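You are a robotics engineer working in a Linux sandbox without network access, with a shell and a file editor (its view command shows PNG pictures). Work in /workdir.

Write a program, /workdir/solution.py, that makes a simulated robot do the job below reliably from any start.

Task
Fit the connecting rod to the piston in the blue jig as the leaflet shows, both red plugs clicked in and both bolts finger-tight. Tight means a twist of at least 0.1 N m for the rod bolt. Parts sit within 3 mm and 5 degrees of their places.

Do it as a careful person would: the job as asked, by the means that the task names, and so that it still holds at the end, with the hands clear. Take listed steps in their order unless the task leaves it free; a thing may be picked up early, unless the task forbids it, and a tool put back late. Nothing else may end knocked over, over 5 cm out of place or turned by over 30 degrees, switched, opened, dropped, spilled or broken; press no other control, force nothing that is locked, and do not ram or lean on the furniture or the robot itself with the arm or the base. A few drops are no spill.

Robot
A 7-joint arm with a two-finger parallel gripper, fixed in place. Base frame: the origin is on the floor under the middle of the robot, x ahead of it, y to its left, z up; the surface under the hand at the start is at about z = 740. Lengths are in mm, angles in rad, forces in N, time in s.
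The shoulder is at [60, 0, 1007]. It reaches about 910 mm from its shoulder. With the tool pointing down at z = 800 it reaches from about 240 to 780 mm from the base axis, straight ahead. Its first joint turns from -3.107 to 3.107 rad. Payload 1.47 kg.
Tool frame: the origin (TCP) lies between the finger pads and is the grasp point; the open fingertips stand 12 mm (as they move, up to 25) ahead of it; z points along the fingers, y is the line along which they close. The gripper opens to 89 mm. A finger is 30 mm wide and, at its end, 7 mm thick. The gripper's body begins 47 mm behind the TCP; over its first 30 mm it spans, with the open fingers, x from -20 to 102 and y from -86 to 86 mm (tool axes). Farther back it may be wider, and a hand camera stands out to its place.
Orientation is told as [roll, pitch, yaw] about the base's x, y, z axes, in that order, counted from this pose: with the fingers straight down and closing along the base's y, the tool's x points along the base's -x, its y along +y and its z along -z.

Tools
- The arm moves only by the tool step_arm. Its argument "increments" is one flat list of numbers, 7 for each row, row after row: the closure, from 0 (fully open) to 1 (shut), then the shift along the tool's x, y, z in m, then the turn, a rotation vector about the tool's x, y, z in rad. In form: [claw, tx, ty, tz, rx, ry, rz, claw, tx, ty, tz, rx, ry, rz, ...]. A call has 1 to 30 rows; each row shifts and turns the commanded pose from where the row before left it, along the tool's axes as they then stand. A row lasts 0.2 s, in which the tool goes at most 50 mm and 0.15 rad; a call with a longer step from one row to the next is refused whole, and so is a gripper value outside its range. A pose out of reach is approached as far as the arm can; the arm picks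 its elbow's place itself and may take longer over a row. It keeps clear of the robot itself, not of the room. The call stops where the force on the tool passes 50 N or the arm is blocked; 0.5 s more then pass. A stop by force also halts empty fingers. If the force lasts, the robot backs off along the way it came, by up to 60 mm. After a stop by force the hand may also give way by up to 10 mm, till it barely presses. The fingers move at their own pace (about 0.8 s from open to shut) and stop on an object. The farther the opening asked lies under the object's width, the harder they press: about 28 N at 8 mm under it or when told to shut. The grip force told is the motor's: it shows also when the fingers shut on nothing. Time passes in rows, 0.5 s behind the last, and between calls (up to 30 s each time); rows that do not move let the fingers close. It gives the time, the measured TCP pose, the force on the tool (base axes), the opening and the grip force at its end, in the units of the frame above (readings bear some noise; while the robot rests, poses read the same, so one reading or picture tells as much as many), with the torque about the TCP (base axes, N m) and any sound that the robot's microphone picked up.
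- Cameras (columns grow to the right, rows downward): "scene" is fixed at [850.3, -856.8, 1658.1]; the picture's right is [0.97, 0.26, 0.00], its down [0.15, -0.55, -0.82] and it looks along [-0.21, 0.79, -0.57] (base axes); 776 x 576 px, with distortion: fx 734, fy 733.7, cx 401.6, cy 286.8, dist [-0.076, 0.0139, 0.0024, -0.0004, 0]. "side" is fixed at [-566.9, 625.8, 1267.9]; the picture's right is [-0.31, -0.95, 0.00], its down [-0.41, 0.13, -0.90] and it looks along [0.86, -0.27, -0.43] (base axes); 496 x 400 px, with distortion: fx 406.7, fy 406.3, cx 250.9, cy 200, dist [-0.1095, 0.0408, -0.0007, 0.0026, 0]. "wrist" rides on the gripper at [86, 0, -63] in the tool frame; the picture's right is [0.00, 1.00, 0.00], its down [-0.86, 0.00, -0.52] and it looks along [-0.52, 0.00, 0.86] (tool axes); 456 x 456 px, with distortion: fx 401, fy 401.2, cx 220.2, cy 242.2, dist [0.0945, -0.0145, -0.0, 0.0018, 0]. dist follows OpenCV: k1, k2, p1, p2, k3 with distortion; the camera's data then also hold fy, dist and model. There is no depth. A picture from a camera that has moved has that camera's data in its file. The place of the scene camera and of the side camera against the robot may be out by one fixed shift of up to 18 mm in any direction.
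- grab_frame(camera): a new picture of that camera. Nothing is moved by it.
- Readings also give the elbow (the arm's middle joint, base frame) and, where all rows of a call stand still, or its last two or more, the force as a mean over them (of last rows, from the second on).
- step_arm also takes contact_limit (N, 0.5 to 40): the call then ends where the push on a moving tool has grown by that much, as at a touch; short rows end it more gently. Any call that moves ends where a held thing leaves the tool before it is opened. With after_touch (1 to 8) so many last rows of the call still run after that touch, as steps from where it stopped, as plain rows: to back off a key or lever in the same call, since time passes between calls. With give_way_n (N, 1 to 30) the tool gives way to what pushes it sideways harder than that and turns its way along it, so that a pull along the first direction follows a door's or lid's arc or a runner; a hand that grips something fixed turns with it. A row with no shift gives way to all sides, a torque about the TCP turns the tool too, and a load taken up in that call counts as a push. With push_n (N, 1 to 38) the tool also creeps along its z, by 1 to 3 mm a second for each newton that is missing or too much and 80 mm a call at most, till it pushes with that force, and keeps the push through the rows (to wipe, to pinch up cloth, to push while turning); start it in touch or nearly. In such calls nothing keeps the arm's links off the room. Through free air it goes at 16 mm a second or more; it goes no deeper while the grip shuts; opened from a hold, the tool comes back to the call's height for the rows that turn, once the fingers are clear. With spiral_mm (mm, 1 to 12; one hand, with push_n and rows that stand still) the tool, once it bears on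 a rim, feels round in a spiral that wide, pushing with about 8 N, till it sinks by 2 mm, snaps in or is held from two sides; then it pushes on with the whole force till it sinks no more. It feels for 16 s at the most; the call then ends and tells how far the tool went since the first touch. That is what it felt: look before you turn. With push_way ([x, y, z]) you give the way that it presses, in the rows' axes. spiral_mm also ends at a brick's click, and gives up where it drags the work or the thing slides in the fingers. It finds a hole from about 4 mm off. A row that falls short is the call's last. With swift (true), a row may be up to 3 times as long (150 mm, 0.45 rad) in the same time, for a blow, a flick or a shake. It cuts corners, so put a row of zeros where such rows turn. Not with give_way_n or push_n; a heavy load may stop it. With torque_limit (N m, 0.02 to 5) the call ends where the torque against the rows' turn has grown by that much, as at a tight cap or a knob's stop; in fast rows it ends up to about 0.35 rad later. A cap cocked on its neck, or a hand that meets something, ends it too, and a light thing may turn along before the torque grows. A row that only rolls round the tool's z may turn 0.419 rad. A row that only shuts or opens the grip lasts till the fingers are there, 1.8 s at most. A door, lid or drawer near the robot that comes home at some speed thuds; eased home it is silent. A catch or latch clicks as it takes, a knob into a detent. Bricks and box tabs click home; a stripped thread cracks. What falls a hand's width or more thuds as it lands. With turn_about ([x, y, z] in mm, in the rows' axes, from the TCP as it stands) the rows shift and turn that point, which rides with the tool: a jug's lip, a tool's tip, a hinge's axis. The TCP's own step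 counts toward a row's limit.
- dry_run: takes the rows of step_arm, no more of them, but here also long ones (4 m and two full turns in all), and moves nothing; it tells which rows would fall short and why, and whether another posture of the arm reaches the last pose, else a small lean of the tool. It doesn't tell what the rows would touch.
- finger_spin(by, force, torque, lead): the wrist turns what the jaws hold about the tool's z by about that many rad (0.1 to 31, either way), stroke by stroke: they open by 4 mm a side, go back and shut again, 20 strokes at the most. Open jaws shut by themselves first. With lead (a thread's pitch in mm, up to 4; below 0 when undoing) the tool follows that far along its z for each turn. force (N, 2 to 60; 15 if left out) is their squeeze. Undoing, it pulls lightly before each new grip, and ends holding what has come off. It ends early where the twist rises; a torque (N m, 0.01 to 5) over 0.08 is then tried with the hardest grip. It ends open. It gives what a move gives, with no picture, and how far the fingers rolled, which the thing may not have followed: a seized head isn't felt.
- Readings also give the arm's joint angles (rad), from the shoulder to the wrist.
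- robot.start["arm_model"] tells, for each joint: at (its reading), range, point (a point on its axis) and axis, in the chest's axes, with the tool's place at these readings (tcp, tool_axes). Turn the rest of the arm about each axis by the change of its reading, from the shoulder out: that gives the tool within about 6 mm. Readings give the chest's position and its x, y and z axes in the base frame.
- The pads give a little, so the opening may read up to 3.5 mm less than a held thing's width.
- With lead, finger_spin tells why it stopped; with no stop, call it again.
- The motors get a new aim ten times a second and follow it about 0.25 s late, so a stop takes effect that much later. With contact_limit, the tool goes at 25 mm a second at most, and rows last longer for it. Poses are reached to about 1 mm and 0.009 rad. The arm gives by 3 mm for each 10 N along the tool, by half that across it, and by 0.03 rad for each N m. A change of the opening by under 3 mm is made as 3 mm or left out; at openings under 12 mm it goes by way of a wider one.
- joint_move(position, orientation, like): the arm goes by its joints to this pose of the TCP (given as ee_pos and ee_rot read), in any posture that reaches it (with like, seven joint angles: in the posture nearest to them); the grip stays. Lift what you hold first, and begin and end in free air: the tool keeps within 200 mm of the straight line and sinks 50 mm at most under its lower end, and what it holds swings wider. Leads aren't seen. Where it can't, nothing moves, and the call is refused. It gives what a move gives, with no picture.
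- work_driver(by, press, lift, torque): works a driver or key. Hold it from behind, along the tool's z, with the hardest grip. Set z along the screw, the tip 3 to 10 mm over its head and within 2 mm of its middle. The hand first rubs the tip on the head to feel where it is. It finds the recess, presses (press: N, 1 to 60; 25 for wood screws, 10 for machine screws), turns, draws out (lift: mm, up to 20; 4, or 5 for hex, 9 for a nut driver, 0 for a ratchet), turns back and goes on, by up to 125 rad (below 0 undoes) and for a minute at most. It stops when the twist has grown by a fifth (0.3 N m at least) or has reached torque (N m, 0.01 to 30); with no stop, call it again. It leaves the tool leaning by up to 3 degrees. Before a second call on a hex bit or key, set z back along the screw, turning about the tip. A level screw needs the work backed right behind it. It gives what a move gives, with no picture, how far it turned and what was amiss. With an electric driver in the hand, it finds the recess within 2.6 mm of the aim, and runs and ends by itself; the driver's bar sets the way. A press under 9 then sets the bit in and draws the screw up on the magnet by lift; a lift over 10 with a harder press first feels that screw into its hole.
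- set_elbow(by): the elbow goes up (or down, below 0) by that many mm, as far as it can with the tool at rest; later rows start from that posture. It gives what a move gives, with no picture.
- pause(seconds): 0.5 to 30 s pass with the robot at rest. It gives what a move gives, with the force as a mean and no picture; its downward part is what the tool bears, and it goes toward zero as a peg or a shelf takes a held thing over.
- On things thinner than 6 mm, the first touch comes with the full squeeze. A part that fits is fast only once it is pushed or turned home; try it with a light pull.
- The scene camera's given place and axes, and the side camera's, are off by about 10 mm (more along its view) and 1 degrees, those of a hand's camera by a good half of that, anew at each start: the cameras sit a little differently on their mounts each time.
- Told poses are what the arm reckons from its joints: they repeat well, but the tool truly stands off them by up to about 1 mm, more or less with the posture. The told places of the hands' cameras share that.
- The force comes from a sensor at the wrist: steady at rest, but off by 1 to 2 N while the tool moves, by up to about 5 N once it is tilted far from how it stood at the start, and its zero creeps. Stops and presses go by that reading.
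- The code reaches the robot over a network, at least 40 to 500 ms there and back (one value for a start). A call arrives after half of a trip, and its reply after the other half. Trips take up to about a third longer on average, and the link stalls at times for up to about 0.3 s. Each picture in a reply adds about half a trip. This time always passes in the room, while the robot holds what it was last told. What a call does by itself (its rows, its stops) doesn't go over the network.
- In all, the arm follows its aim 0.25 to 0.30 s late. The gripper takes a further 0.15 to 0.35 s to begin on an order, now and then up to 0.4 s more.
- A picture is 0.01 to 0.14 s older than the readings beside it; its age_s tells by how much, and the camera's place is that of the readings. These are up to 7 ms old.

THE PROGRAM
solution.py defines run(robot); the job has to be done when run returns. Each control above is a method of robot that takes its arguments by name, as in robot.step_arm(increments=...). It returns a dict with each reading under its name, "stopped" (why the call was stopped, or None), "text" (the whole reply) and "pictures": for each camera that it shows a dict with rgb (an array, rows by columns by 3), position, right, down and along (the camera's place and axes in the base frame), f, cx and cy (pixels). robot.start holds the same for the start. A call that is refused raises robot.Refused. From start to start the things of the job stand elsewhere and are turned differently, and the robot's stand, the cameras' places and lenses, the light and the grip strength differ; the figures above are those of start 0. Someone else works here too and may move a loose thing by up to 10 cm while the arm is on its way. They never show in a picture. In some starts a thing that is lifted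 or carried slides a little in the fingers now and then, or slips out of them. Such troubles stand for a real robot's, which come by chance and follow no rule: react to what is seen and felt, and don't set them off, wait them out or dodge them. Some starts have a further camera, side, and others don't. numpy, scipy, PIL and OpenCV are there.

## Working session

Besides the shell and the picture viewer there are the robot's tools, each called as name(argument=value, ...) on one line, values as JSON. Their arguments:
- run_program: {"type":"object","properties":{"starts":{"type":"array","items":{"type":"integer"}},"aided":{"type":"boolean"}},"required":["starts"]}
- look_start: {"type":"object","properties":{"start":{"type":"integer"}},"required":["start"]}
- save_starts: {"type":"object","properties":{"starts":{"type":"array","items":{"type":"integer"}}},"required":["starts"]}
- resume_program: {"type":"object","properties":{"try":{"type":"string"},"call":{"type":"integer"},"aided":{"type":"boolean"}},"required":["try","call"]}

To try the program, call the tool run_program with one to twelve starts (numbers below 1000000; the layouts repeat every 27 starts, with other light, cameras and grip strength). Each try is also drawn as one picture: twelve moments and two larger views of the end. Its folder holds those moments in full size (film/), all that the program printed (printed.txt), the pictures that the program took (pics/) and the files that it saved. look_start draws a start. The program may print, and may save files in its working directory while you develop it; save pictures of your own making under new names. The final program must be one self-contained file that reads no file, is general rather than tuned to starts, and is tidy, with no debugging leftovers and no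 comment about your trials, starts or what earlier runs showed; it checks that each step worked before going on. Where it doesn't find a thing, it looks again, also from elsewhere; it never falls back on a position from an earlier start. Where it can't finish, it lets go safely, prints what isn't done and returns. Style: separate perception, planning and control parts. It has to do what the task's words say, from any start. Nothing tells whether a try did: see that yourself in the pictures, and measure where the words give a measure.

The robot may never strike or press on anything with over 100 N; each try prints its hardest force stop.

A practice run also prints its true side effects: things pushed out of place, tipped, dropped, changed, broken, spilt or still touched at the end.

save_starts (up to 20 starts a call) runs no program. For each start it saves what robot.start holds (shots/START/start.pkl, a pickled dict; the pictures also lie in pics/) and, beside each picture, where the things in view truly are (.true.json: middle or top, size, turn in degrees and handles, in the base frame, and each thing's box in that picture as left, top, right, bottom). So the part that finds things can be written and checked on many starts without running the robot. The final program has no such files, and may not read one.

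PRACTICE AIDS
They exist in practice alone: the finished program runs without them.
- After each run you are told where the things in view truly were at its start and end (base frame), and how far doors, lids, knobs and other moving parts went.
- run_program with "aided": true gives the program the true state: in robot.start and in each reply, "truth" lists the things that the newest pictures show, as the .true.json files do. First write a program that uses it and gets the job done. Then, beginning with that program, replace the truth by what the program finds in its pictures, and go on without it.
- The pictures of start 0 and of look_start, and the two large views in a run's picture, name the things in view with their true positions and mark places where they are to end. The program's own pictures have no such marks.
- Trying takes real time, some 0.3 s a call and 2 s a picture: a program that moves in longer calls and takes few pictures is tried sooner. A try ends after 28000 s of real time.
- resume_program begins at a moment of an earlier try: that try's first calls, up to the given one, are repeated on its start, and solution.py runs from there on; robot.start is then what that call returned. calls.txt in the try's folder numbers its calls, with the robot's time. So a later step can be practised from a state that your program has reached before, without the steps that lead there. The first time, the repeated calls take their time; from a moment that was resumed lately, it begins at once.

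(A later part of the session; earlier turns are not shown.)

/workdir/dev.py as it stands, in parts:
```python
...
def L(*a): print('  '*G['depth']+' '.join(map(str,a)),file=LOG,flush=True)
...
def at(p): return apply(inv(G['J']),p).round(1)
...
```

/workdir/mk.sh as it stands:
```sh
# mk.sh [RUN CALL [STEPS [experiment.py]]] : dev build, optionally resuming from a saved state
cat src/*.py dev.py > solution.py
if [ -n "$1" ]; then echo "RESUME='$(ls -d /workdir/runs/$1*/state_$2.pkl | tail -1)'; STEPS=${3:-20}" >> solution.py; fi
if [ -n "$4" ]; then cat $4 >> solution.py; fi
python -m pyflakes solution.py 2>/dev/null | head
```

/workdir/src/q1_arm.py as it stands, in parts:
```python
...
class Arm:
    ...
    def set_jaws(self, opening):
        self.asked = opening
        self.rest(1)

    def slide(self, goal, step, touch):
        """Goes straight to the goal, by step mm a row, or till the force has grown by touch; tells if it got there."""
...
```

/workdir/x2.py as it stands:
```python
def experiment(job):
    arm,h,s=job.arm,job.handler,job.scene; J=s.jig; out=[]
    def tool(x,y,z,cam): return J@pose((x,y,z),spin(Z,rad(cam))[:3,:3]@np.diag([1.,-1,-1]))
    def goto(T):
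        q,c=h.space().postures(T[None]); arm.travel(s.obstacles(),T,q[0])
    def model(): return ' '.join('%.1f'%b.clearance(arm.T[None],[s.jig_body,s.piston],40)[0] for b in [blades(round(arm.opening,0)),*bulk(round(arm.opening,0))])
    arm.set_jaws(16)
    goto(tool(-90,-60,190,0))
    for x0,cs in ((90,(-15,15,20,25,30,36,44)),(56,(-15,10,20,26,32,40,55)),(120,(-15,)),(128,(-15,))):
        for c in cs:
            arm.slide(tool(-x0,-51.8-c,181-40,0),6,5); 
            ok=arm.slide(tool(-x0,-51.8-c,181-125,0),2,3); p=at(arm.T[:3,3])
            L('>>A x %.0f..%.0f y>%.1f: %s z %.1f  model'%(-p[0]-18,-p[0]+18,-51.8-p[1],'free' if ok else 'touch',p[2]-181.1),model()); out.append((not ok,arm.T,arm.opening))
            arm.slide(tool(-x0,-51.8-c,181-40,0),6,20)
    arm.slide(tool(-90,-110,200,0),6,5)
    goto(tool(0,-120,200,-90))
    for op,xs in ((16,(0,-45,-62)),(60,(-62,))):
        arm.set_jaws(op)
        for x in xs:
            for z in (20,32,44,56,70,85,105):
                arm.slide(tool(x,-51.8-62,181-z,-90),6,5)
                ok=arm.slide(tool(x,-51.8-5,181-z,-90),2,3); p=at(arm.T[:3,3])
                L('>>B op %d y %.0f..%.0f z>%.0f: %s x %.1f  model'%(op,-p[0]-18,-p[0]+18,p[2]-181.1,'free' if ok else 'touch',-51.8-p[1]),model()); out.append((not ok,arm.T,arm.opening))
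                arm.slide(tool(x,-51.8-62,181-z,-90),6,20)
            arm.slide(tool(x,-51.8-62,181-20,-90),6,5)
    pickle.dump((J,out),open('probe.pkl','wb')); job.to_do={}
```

```bash
cd /workdir; grep -v "^touch" runs/037_start8/log.txt | cut -c1-150
```

```text
>>A x 72..108 y>-14.8: touch z -66.6  model 34.9 40.0 40.0 -4.1 40.0
>>A x 72..108 y>15.1: free z -125.9  model 19.4 40.0 30.3 0.6 40.0
>>A x 72..108 y>20.1: free z -126.7  model 18.5 40.0 29.8 3.2 40.0
>>A x 72..108 y>24.8: free z -126.5  model 18.8 40.0 31.0 5.2 40.0
>>A x 72..108 y>30.1: free z -127.6  model 17.8 40.0 32.0 8.9 40.0
>>A x 72..108 y>35.9: free z -128.6  model 16.8 40.0 33.4 13.6 40.0
>>A x 72..108 y>43.9: free z -128.7  model 16.6 40.0 36.2 20.2 40.0
>>A x 39..75 y>-14.9: touch z -78.3  model 3.7 20.7 8.8 -4.5 40.0
>>A x 38..74 y>10.2: touch z -78.6  model 19.0 20.3 8.3 -3.9 40.0
>>A x 39..75 y>20.5: free z -126.6  model 17.9 9.6 -0.3 8.2 16.7
>>A x 39..75 y>26.4: free z -126.6  model 17.9 11.4 1.1 11.6 17.4
>>A x 38..74 y>32.4: free z -127.3  model 17.2 13.2 2.9 15.8 18.5
>>A x 38..74 y>40.1: free z -127.2  model 17.3 17.9 6.6 20.9 23.1
>>A x 38..74 y>55.2: free z -127.9  model 17.9 26.2 15.3 33.3 33.0
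>>A x 103..139 y>-15.7: touch z -82.5  model 40.0 40.0 40.0 -6.5 40.0
>>A x 111..147 y>-15.0: touch z -100.5  model 40.0 40.0 40.0 -6.7 40.0
route None 2s
!!! there is no free way for the arm [c158 p-1]
Traceback (most recent call last):
  File "solution.py", line 2726, in run
    job=Job(arm,lo); job.to_do={k:v for k,v in job.to_do.items() if k in S['to_do'][:STEPS]}; globals().get('experiment',lambda j:0)(job); job.work();
                                                                                              ~~~~~~~~~~~~~~~~~~~~~~~~~~~~~~~~~~~~~~^^^^^
  File "solution.py", line 2748, in experiment
    goto(tool(0,-120,200,-90))
    ~~~~^^^^^^^^^^^^^^^^^^^^^^
  File "solution.py", line 2737, in goto
    q,c=h.space().postures(T[None]); arm.travel(s.obstacles(),T,q[0])
                                     ~~~~~~~~~~^^^^^^^^^^^^^^^^^^^^^^
  File "solution.py", line 2146, in travel
    raise Setback("there is no free way for the arm")
<run_path>.Setback: there is no free way for the arm

end [c158 p-1] clock 373 real 212 cpu 3
```

```bash
cd /workdir && python - <<'E'
s=open('x2.py').read()
a=s.index("    goto(tool(-90,-60,190,0))"); b=s.index("    pickle.dump")
s=s[:a]+'''    goto(tool(-95,-60,200,180))
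    for op,cs in ((16,(-10,28,42,54)),(60,(28,50,66)),(88,(60,76))):
        arm.set_jaws(op)
        for c in cs:
            for z in ((0,20,32,44,56,70,85) if c<45 else (20,32,44,56,70)):
                arm.slide(tool(-26-(62 if c<0 else 40),-51.8-c,161.8-z,180),6,5)
                ok=arm.slide(tool(-26-6,-51.8-c,161.8-z,180),1.5,3); p=at(arm.T[:3,3])
                L('>>B op %d y>%.0f z>%.0f: %s x %.1f  model'%(op,-51.8-p[1],p[2]-161.8,'free' if ok else 'touch',-25.9-p[0]),model()); out.append((not ok,arm.T,arm.opening))
                arm.slide(tool(-26-(62 if c<0 else 40),-51.8-c,161.8-z,180),6,20)
            arm.slide(tool(-26-62,-51.8-c,161.8,180),6,5)
'''+s[b:]
open('x2.py','w').write(s)
E
sh mk.sh 034_start8 93 1 x2.py
```

```text
(no output)
```

resume_program(try="034_start8", call=93)

```text
start 8: the program ran to its end; ended at 640 s after 180 calls; force stops 0; side effects: none; picture: runs/038_start8/film.png
truly, at the start (base frame, mm): connecting rod middle [656.0, -143.0, 831.0], turned -75.0 degrees; rod bearing cap middle [747.0, -390.0, 757.0], turned 6.0 degrees; bare piston middle [636.0, 10.0, 790.0], turned -90.0 degrees; gudgeon pin middle [523.0, -27.0, 754.0], turned 93.0 degrees; bearing shell middle [537.0, -138.0, 753.0], turned 59.0 degrees; bearing shell middle [686.0, -391.0, 753.0], turned -105.0 degrees; yellow transit core middle [592.0, -420.0, 768.0], turned 26.0 degrees; dowel sleeve middle [568.0, 224.0, 756.0], turned -66.0 degrees; dowel sleeve middle [761.0, -44.0, 748.0], turned 99.0 degrees; red pin plug middle [624.0, 220.0, 767.0], turned 83.0 degrees; red pin plug middle [529.0, -276.0, 767.0], turned 83.0 degrees; rod bolt middle [503.0, 273.0, 747.0], turned 130.0 degrees; rod bolt middle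 [501.0, 216.0, 747.0], turned 175.0 degrees; orange rod stand middle [666.0, -140.0, 816.0], turned -75.0 degrees
truly, at the end (base frame, mm): connecting rod middle [656.0, -143.0, 831.0], turned -75.0 degrees; rod bearing cap middle [747.0, -390.0, 757.0], turned 6.0 degrees; bare piston middle [636.0, 10.0, 790.0], turned -90.0 degrees; gudgeon pin middle [523.0, -27.0, 754.0], turned 93.0 degrees; bearing shell middle [537.0, -138.0, 753.0], turned 59.0 degrees; bearing shell middle [686.0, -391.0, 753.0], turned -105.0 degrees; yellow transit core middle [592.0, -420.0, 768.0], turned 26.0 degrees; dowel sleeve middle [568.0, 224.0, 756.0], turned -66.0 degrees; red pin plug middle [624.0, 220.0, 767.0], turned 83.0 degrees; red pin plug middle [529.0, -276.0, 767.0], turned 83.0 degrees; rod bolt middle [503.0, 273.0, 747.0], turned 130.0 degrees; rod bolt middle [501.0, 216.0, 747.0], turned 175.0 degrees; orange rod stand middle [666.0, -140.0, 816.0], turned -75.0 degrees
left []
```

```bash
cd /workdir; grep -v "^touch" runs/038_start8/log.txt | cut -c1-150
```

```text
>>B op 16 y>-10 z>-0: touch x 14.0  model -2.4 9.4 29.4 40.0 40.0
>>B op 16 y>-10 z>-20: touch x 15.0  model -1.4 0.1 10.6 40.0 40.0
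>>B op 16 y>-10 z>-32: touch x 12.9  model -3.6 -3.1 0.8 40.0 40.0
>>B op 16 y>-10 z>-45: touch x 14.0  model 4.0 -0.8 0.0 40.0 40.0
>>B op 16 y>-10 z>-56: touch x 20.0  model -1.5 10.0 -1.7 40.0 40.0
>>B op 16 y>-10 z>-71: touch x 45.3  model 17.9 28.5 -3.3 40.0 40.0
>>B op 16 y>-10 z>-85: touch x 52.9  model 24.7 27.6 -2.3 40.0 40.0
>>B op 16 y>28 z>0: free x 5.6  model 7.3 3.0 27.3 40.0 40.0
>>B op 16 y>28 z>-21: free x 5.1  model 7.3 -0.2 6.5 40.0 40.0
>>B op 16 y>29 z>-32: touch x 8.5  model 7.6 -0.5 -1.9 40.0 40.0
>>B op 16 y>28 z>-44: touch x 11.6  model 11.2 1.3 -2.0 40.0 40.0
>>B op 16 y>28 z>-56: touch x 18.5  model 21.8 8.9 -2.6 40.0 40.0
>>B op 16 y>28 z>-70: touch x 20.9  model 26.0 11.3 -0.7 40.0 40.0
>>B op 16 y>28 z>-85: touch x 23.3  model 27.1 14.1 -3.0 40.0 33.0
>>B op 16 y>42 z>1: free x 5.9  model 21.1 14.4 28.4 40.0 40.0
>>B op 16 y>42 z>-19: free x 5.1  model 20.9 3.0 8.6 40.0 40.0
>>B op 16 y>42 z>-31: free x 5.3  model 21.0 -0.1 -2.4 40.0 40.0
>>B op 16 y>43 z>-44: touch x 10.4  model 23.6 0.6 -2.4 40.0 40.0
>>B op 16 y>43 z>-55: touch x 16.7  model 29.8 6.9 -2.9 40.0 40.0
>>B op 16 y>43 z>-70: touch x 18.1  model 37.5 8.6 -2.4 40.0 40.0
>>B op 16 y>42 z>-84: touch x 18.0  model 37.4 8.7 -1.0 40.0 36.2
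>>B op 16 y>55 z>-18: free x 5.7  model 33.7 4.6 15.0 40.0 40.0
>>B op 16 y>54 z>-31: free x 5.2  model 33.2 2.8 5.9 40.0 40.0
>>B op 16 y>54 z>-43: free x 5.5  model 34.3 -4.3 3.8 40.0 40.0
>>B op 16 y>54 z>-55: free x 4.8  model 39.1 -4.8 3.7 40.0 40.0
>>B op 16 y>54 z>-69: free x 4.9  model 40.0 -2.2 2.9 40.0 40.0
>>B op 60 y>28 z>1: touch x 14.2  model -1.5 9.6 31.2 40.0 40.0
>>B op 60 y>28 z>-19: touch x 14.6  model -1.8 3.6 12.2 40.0 40.0
>>B op 60 y>28 z>-30: touch x 14.6  model -1.8 -1.2 3.5 40.0 40.0
>>B op 60 y>28 z>-43: touch x 13.6  model 0.3 -2.2 -0.2 40.0 40.0
>>B op 60 y>28 z>-55: touch x 18.5  model 9.2 6.8 -2.5 40.0 40.0
>>B op 60 y>29 z>-69: touch x 20.9  model 9.7 11.2 -0.8 40.0 40.0
>>B op 60 y>28 z>-84: touch x 23.3  model 9.8 13.7 -3.1 40.0 33.8
>>B op 60 y>50 z>-19: free x 6.3  model 7.5 2.2 11.9 40.0 40.0
>>B op 60 y>50 z>-30: free x 6.8  model 7.8 -0.6 3.6 40.0 40.0
>>B op 60 y>50 z>-42: touch x 8.5  model 8.6 -1.2 1.5 40.0 40.0
>>B op 60 y>50 z>-55: touch x 8.2  model 16.3 -1.2 0.0 40.0 40.0
>>B op 60 y>50 z>-69: free x 5.9  model 20.9 -4.0 -1.0 40.0 40.0
>>B op 60 y>66 z>-18: free x 4.9  model 23.9 7.4 24.1 40.0 40.0
>>B op 60 y>66 z>-30: free x 4.6  model 23.7 2.7 17.5 40.0 40.0
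>>B op 60 y>66 z>-42: free x 4.7  model 24.1 -0.8 15.5 40.0 40.0
>>B op 60 y>66 z>-55: free x 4.6  model 28.2 -5.1 15.3 40.0 40.0
>>B op 60 y>66 z>-68: free x 4.2  model 36.5 -5.4 15.3 40.0 40.0
>>B op 88 y>60 z>-18: free x 4.1  model 3.9 -1.6 18.5 40.0 40.0
>>B op 88 y>61 z>-30: free x 4.0  model 4.3 -1.5 12.3 40.0 40.0
>>B op 88 y>60 z>-42: touch x 12.0  model 4.1 -1.7 12.1 40.0 40.0
>>B op 88 y>60 z>-54: touch x 8.0  model 7.2 -3.7 10.0 40.0 40.0
>>B op 88 y>60 z>-68: touch x 7.9  model 18.4 -1.6 9.4 40.0 40.0
>>B op 88 y>77 z>-18: free x 5.9  model 20.3 10.9 34.5 40.0 40.0
>>B op 88 y>76 z>-30: free x 5.9  model 20.0 6.2 28.3 40.0 40.0
>>B op 88 y>77 z>-41: free x 5.9  model 20.1 4.2 25.9 40.0 40.0
>>B op 88 y>77 z>-54: free x 5.1  model 21.6 -1.5 26.2 40.0 40.0
>>B op 88 y>76 z>-68: free x 4.3  model 27.9 -5.6 25.3 40.0 40.0
end [c272 p-1] clock 640 real 259 cpu 2
```

```bash
cd /workdir && sed -n '238,243p;263,268p' runs/034_start11/calls.txt | tr '\n' ';'; sed -n 63,90p runs/034_start11/log.txt | cut -c1-170; python -c "
import cv2;im=cv2.imread('runs/034_start11/film/07_545s.png');cv2.imwrite('v/a.png',cv2.resize(im,None,fx=2,fy=2,interpolation=cv2.INTER_CUBIC))"
```

```text
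238 481.0 s step_arm;239 483.5 s joint_move;240 485.4 s joint_move;241 491.9 s step_arm;242 493.4 s step_arm;243 498.5 s step_arm;263 533.6 s step_arm;264 536.0 s joint_move;265 537.9 s joint_move;266 544.7 s step_arm;267 546.1 s step_arm;268 551.3 s step_arm;== right plug 1.0 [c274 p57] clock 566 real 1968 cpu 302
  confirm True plug [ 279.  -112.3   27.1] z[-1.   -0.07 -0.  ] 0.47 by 2.7 mm 0.4 deg [c280 p59]
  plan ('[ 299.9 -110.9   46.2] tilt 0 lean 0 cam 4', 'w 15.5 op 28', '') 1s
  picked op 15.7 refit 0.1 mm 0.1 deg [c288 p61]
  touch 12 [ 97.8 -36.1  71.2] F[-0.4  0.4 -0.4] op 15.7 the force on the tool changed by as much as w to go 19.5 [c292 p61]
  !!! the arm was stopped on its way (stopped in row 5: the force on the tool changed by as much as was asked; the commanded pose now lies on the row's line, as far along
recover [ 97.8 -36.1  71.2] F[-0.4  0.4 -0.4] op 15.7 the force on the tool changed by as much as w [c292 p61]
touch 4 [ 300.5 -110.5   55.1] F[-0.1 -0.4  0.5] op 15.7 the force on the tool changed by as much as w to go 14.0 [c300 p61]
advanced short 8.9 [ 300.5 -110.5   55.1] F[-0.1 -0.4  0.5] op 15.7 the force on the tool changed by as much as w [c300 p61]
left [ 299.6 -111.   100.5] F[-0.1 -0.2 -0.3] op 28.0  [c302 p61]
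== right plug 1.5 [c302 p61] clock 622 real 2031 cpu 305
  confirm False plug [ 279.6 -111.9   35.9] z[-1.   -0.07 -0.01] 1.00 by 0.0 mm 0.0 deg [c308 p63]
  search plug [ 276.6 -112.1   35.9]
      confirm True shell [363.   49.4  -0.1] lying 0.60 by 0.3 mm 0.1 deg [c329 p69]
      confirm True sleeve [144.3 114.6   7.9] lying 0.40 by 1.0 mm 0.0 deg [c329 p69]
    review 6 new: plug [ 279.1 -111.6   31.9] z[-0.8  -0.05 -0.6 ] 0.50 doubts [[198.0, 47.0], [210.0, 35.0], [126.0, -76.0]] lacking [] 20s [c329 p69]
  confirm True plug [ 279.  -111.6   32.3] z[-0.8  -0.05 -0.6 ] 0.50 by 0.4 mm 0.2 deg [c336 p71]
  plan ('[ 283.4 -117.1   61.9] tilt 39 lean -12 cam 3', 'w 15.5 op 28', '') 0s
  picked op 16.1 refit 1.0 mm 0.2 deg [c346 p73]
  carried [ 60.5 -22.1  66.7] tilt 75 lean -75 cam 0 gap 0 op 23.5 [c353 p73]
  pads 0.40 [-0.2 -0.1] -0.7 deg true [-1. -0. -1.] tilt 90 p74
  jig seen [-0.1 -0.3 -0.4]
  true_up 2.4 0.003 -> 0.5 0.007
  *** heard: snap [c358 p74]
  touch 8 [ 60.8 -22.6  66.4] F[0.1 0.  2.8] op 15.7 the force on the tool changed by as much as w to go 6.3 [c358 p74]
  advanced short 0.3 [ 60.8 -22.6  66.4] F[0.1 0.  2.8] op 15.7 the force on the tool changed by as much as w [c358 p74]
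  left [ 60.1 -66.6  77.8] F[-0.5  0.4 -0.2] op 23.4  [c362 p74]
== left plug 0.0 [c362 p74] clock 732 real 2154 cpu 329
```

View /workdir/v/a.png

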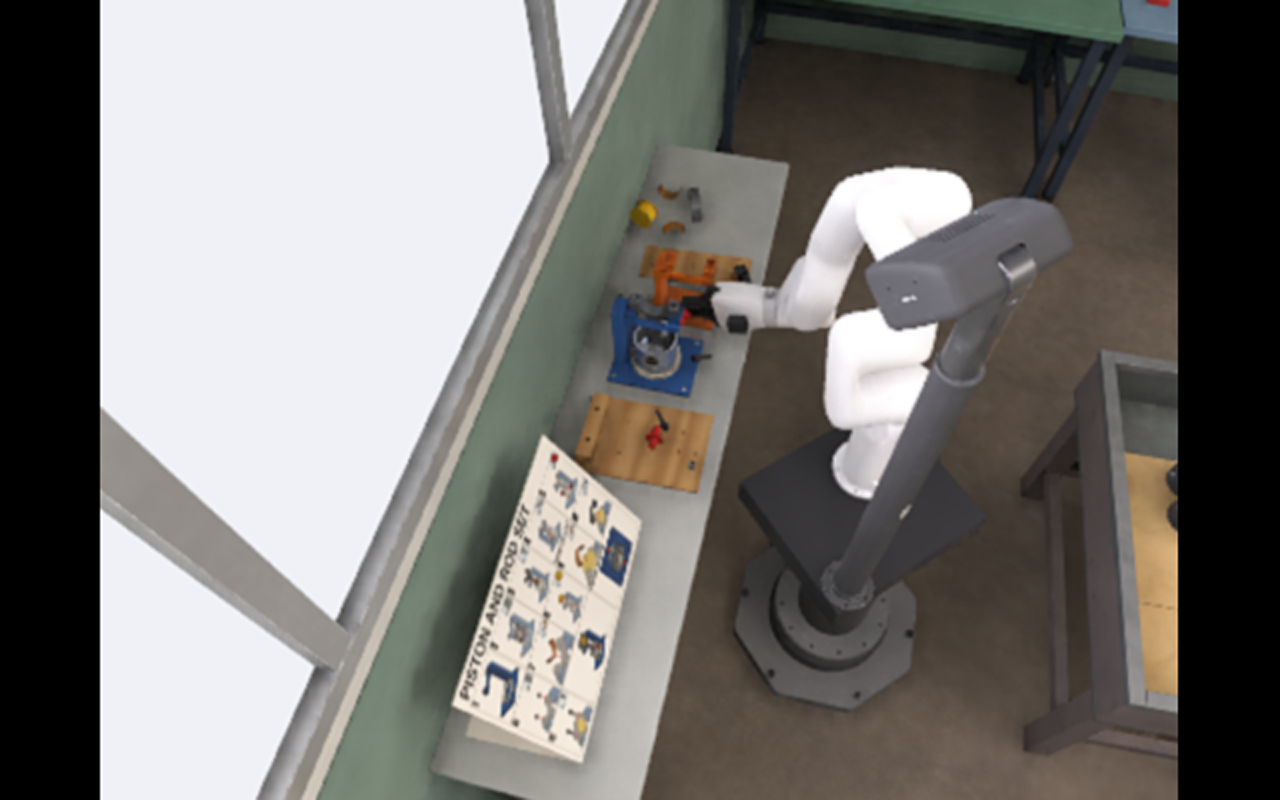

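```bash
cd /workdir && python - <<'E'
s=open('x2.py').read()
a=s.index("    goto(tool(-95,-60,200,180))"); b=s.index("    pickle.dump")
s=s[:a]+'''    goto(tool(-95,-80,200,0))
    for op,cs in ((16,(22,32,42,50,58)),):
        for c in cs:
            for z in (20,32,44,50,60,75,90,110):
                arm.slide(tool(-26-48,-51.8-c,161.8-z,0),6,5)
                ok=arm.slide(tool(-26-6,-51.8-c,161.8-z,0),1.5,3); p=at(arm.T[:3,3])
                L('>>C op %d y>%.0f z>%.0f: %s x %.1f  model'%(op,-51.8-p[1],p[2]-161.8,'free' if ok else 'touch',-25.9-p[0]),model()); out.append((not ok,arm.T,arm.opening))
                arm.slide(tool(-26-48,-51.8-c,161.8-z,0),6,20)
            arm.slide(tool(-26-48,-51.8-c,161.8,0),6,5)
'''+s[b:]
open('x2.py','w').write(s)
E
sh mk.sh 034_start8 93 1 x2.py
```

```text
(no output)
```

resume_program(try="034_start8", call=93)

```text
start 8: the program ran to its end; ended at 523 s after 132 calls; force stops 0; side effects: none; picture: runs/039_start8/film.png
truly, at the start (base frame, mm): connecting rod middle [656.0, -143.0, 831.0], turned -75.0 degrees; rod bearing cap middle [747.0, -390.0, 757.0], turned 6.0 degrees; bare piston middle [636.0, 10.0, 790.0], turned -90.0 degrees; gudgeon pin middle [523.0, -27.0, 754.0], turned 93.0 degrees; bearing shell middle [537.0, -138.0, 753.0], turned 59.0 degrees; bearing shell middle [686.0, -391.0, 753.0], turned -105.0 degrees; yellow transit core middle [592.0, -420.0, 768.0], turned 26.0 degrees; dowel sleeve middle [568.0, 224.0, 756.0], turned -66.0 degrees; dowel sleeve middle [761.0, -44.0, 748.0], turned 99.0 degrees; red pin plug middle [624.0, 220.0, 767.0], turned 83.0 degrees; red pin plug middle [529.0, -276.0, 767.0], turned 83.0 degrees; rod bolt middle [503.0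, 273.0, 747.0], turned 130.0 degrees; rod bolt middle [501.0, 216.0, 747.0], turned 175.0 degrees; orange rod stand middle [666.0, -140.0, 816.0], turned -75.0 degrees
truly, at the end (base frame, mm): connecting rod middle [656.0, -143.0, 831.0], turned -75.0 degrees; rod bearing cap middle [747.0, -390.0, 757.0], turned 6.0 degrees; bare piston middle [636.0, 10.0, 790.0], turned -90.0 degrees; gudgeon pin middle [523.0, -27.0, 754.0], turned 93.0 degrees; bearing shell middle [537.0, -138.0, 753.0], turned 59.0 degrees; bearing shell middle [686.0, -391.0, 753.0], turned -105.0 degrees; yellow transit core middle [592.0, -420.0, 768.0], turned 26.0 degrees; dowel sleeve middle [568.0, 224.0, 756.0], turned -66.0 degrees; red pin plug middle [624.0, 220.0, 767.0], turned 83.0 degrees; red pin plug middle [529.0, -276.0, 767.0], turned 83.0 degrees; rod bolt middle [503.0, 273.0, 747.0], turned 130.0 degrees; rod bolt middle [501.0, 216.0, 747.0], turned 175.0 degrees; orange rod stand middle [666.0, -140.0, 816.0], turned -75.0 degrees
left []
```

```bash
cd /workdir; grep -v "^touch" runs/039_start8/log.txt | cut -c1-150
```

```text
>>C op 16 y>22 z>-20: touch x 12.4  model 1.0 -1.5 9.9 37.0 40.0
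>>C op 16 y>22 z>-32: touch x 18.6  model 4.7 3.0 6.3 23.4 40.0
>>C op 16 y>22 z>-44: touch x 19.3  model 9.9 4.4 5.4 14.5 40.0
>>C op 16 y>22 z>-50: touch x 26.6  model 18.5 13.2 7.2 5.9 40.0
>>C op 16 y>22 z>-60: touch x 27.2  model 26.4 17.7 5.7 2.2 40.0
>>C op 16 y>22 z>-75: touch x 28.1  model 24.3 18.5 4.2 1.3 40.0
>>C op 16 y>22 z>-90: touch x 29.3  model 25.0 19.9 1.9 0.5 29.7
>>C op 16 y>22 z>-110: touch x 30.0  model 15.0 8.9 -0.9 9.9 15.1
>>C op 16 y>31 z>-20: free x 5.9  model 10.1 2.7 7.3 40.0 40.0
>>C op 16 y>32 z>-32: touch x 18.8  model 12.6 7.6 6.4 27.9 40.0
>>C op 16 y>32 z>-44: touch x 19.0  model 15.9 8.4 4.9 19.4 40.0
>>C op 16 y>32 z>-49: touch x 26.8  model 22.6 15.9 7.3 11.9 40.0
>>C op 16 y>32 z>-60: touch x 26.8  model 29.5 17.0 5.0 8.7 40.0
>>C op 16 y>32 z>-75: touch x 27.9  model 32.3 18.2 4.9 7.6 40.0
>>C op 16 y>32 z>-90: touch x 28.6  model 32.8 18.6 1.7 8.3 31.0
>>C op 16 y>32 z>-110: touch x 28.3  model 15.4 11.1 0.9 17.7 16.3
>>C op 16 y>41 z>-19: free x 5.8  model 20.3 3.5 8.1 40.0 40.0
>>C op 16 y>41 z>-31: touch x 9.6  model 20.3 2.4 -0.7 37.8 40.0
>>C op 16 y>42 z>-44: touch x 18.2  model 23.9 8.4 4.7 28.0 40.0
>>C op 16 y>42 z>-50: touch x 18.0  model 26.9 8.2 0.8 25.5 40.0
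>>C op 16 y>42 z>-60: touch x 25.9  model 35.1 16.1 4.6 17.9 40.0
>>C op 16 y>42 z>-75: touch x 25.6  model 40.0 16.1 4.5 17.3 40.0
>>C op 16 y>42 z>-90: touch x 24.8  model 35.6 15.5 3.0 18.1 34.1
>>C op 16 y>42 z>-110: touch x 23.0  model 15.5 13.0 2.3 25.1 20.3
>>C op 16 y>50 z>-19: free x 5.9  model 29.1 4.1 10.9 40.0 40.0
>>C op 16 y>49 z>-31: free x 7.7  model 28.2 2.2 2.2 40.0 40.0
>>C op 16 y>49 z>-43: free x 7.5  model 29.5 -2.7 -0.5 40.0 40.0
>>C op 16 y>49 z>-49: free x 9.1  model 31.9 -0.9 0.9 37.2 40.0
>>C op 16 y>50 z>-60: free x 10.5  model 38.2 0.6 -1.0 33.9 40.0
>>C op 16 y>50 z>-74: touch x 18.2  model 40.0 9.0 2.1 28.9 40.0
>>C op 16 y>50 z>-89: touch x 20.1  model 35.9 12.5 4.6 27.6 36.2
>>C op 16 y>50 z>-109: free x 7.2  model 16.0 6.3 -1.4 37.2 19.5
>>C op 16 y>58 z>-19: free x 7.4  model 36.5 6.5 15.7 40.0 40.0
>>C op 16 y>57 z>-31: free x 7.8  model 36.4 4.2 9.0 40.0 40.0
>>C op 16 y>58 z>-43: free x 7.6  model 37.9 -0.6 7.8 40.0 40.0
>>C op 16 y>57 z>-50: free x 7.6  model 39.6 -0.8 7.3 40.0 40.0
>>C op 16 y>57 z>-59: free x 8.7  model 40.0 0.2 6.1 40.0 40.0
>>C op 16 y>58 z>-74: free x 9.0  model 40.0 4.0 6.5 40.0 40.0
>>C op 16 y>58 z>-89: free x 8.7  model 37.6 8.1 6.6 40.0 38.5
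>>C op 16 y>58 z>-110: free x 9.0  model 17.9 14.4 6.9 40.0 26.7
end [c224 p-1] clock 523 real 207 cpu 2
```

```bash
cd /workdir; ls; wc -l src/*.py; cat mk.sh; cat ed.py
```

```text
D4.npy
dev.py
devlib.py
e1.py
e10.py
e11.py
e12.py
e13.py
e14.py
e15.py
e16.py
e17.py
e2.py
e3.py
e4.py
e5.py
e6.py
e7.py
e8.py
e9.py
ed.py
f1.py
f2.py
f3.py
f4.py
f5.py
fd.py
fitdims.py
harness.py
jig1.pkl
jig4.pkl
lib.py
lib0.py
log.txt
m1.py
m10.py
m2.py
m3.py
m4.py
m5.py
m6.py
m7.py
m8.py
m9.py
meas.py
mk.sh
mont.py
old
pics
pics.py
roll.py
runs
shots
show.py
solution.py
src
start0
sum.py
t0.py
t1.py
t10.py
t11.py
t12.py
t13.py
t14.py
t15.py
t16.py
t17.py
t18.py
t19.py
t2.py
t20.py
t21.py
t22.py
t23.py
t24.py
t25.py
t26.py
t27.py
t28.py
t29.py
t3.py
t30.py
t31.py
t4.py
t5.py
t6.py
t7.py
t8.py
t9.py
t_kin.py
tr.py
truthlib.py
v
x1.py
x2.py
   122 src/a_geom.py
   163 src/b_mesh.py
   237 src/c_models.py
   170 src/d1_view.py
   112 src/d2_fit.py
    50 src/d3_jig.py
   146 src/d4_fixtures.py
    88 src/d5_parts.py
    86 src/d6_scene.py
    90 src/p1_kin.py
   121 src/p2_room.py
   130 src/p3_route.py
   167 src/p4_grasp.py
   169 src/p4b_rough.py
    88 src/p4c_transfer.py
    52 src/p5_seats.py
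    48 src/p6_look.py
   120 src/q1_arm.py
   101 src/q2_lookout.py
   198 src/q3_handler.py
   167 src/q4_job.py
  2625 total
# mk.sh [RUN CALL [STEPS [experiment.py]]] : dev build, optionally resuming from a saved state
cat src/*.py dev.py > solution.py
if [ -n "$1" ]; then echo "RESUME='$(ls -d /workdir/runs/$1*/state_$2.pkl | tail -1)'; STEPS=${3:-20}" >> solution.py; fi
if [ -n "$4" ]; then cat $4 >> solution.py; fi
python -m pyflakes solution.py 2>/dev/null | head
def sub(f,a,b,n=1):
    f=f if '/' in f or f.endswith('.py') else [x for x in __import__('glob').glob('/workdir/src/'+f+'_*.py')][0]
    s=open(f).read(); assert a in s,(f,a); open(f,'w').write(s.replace(a,b) if n==0 else s.replace(a,b,n))
def cut(f,a,b,new):
    """replace from a up to (not including) b; b=None: to the end"""
    f=f if '/' in f or f.endswith('.py') else [x for x in __import__('glob').glob('/workdir/src/'+f+'_*.py')][0]
    s=open(f).read(); i=s.index(a); j=len(s) if b is None else s.index(b,i+1); open(f,'w').write(s[:i]+new+s[j:])
```

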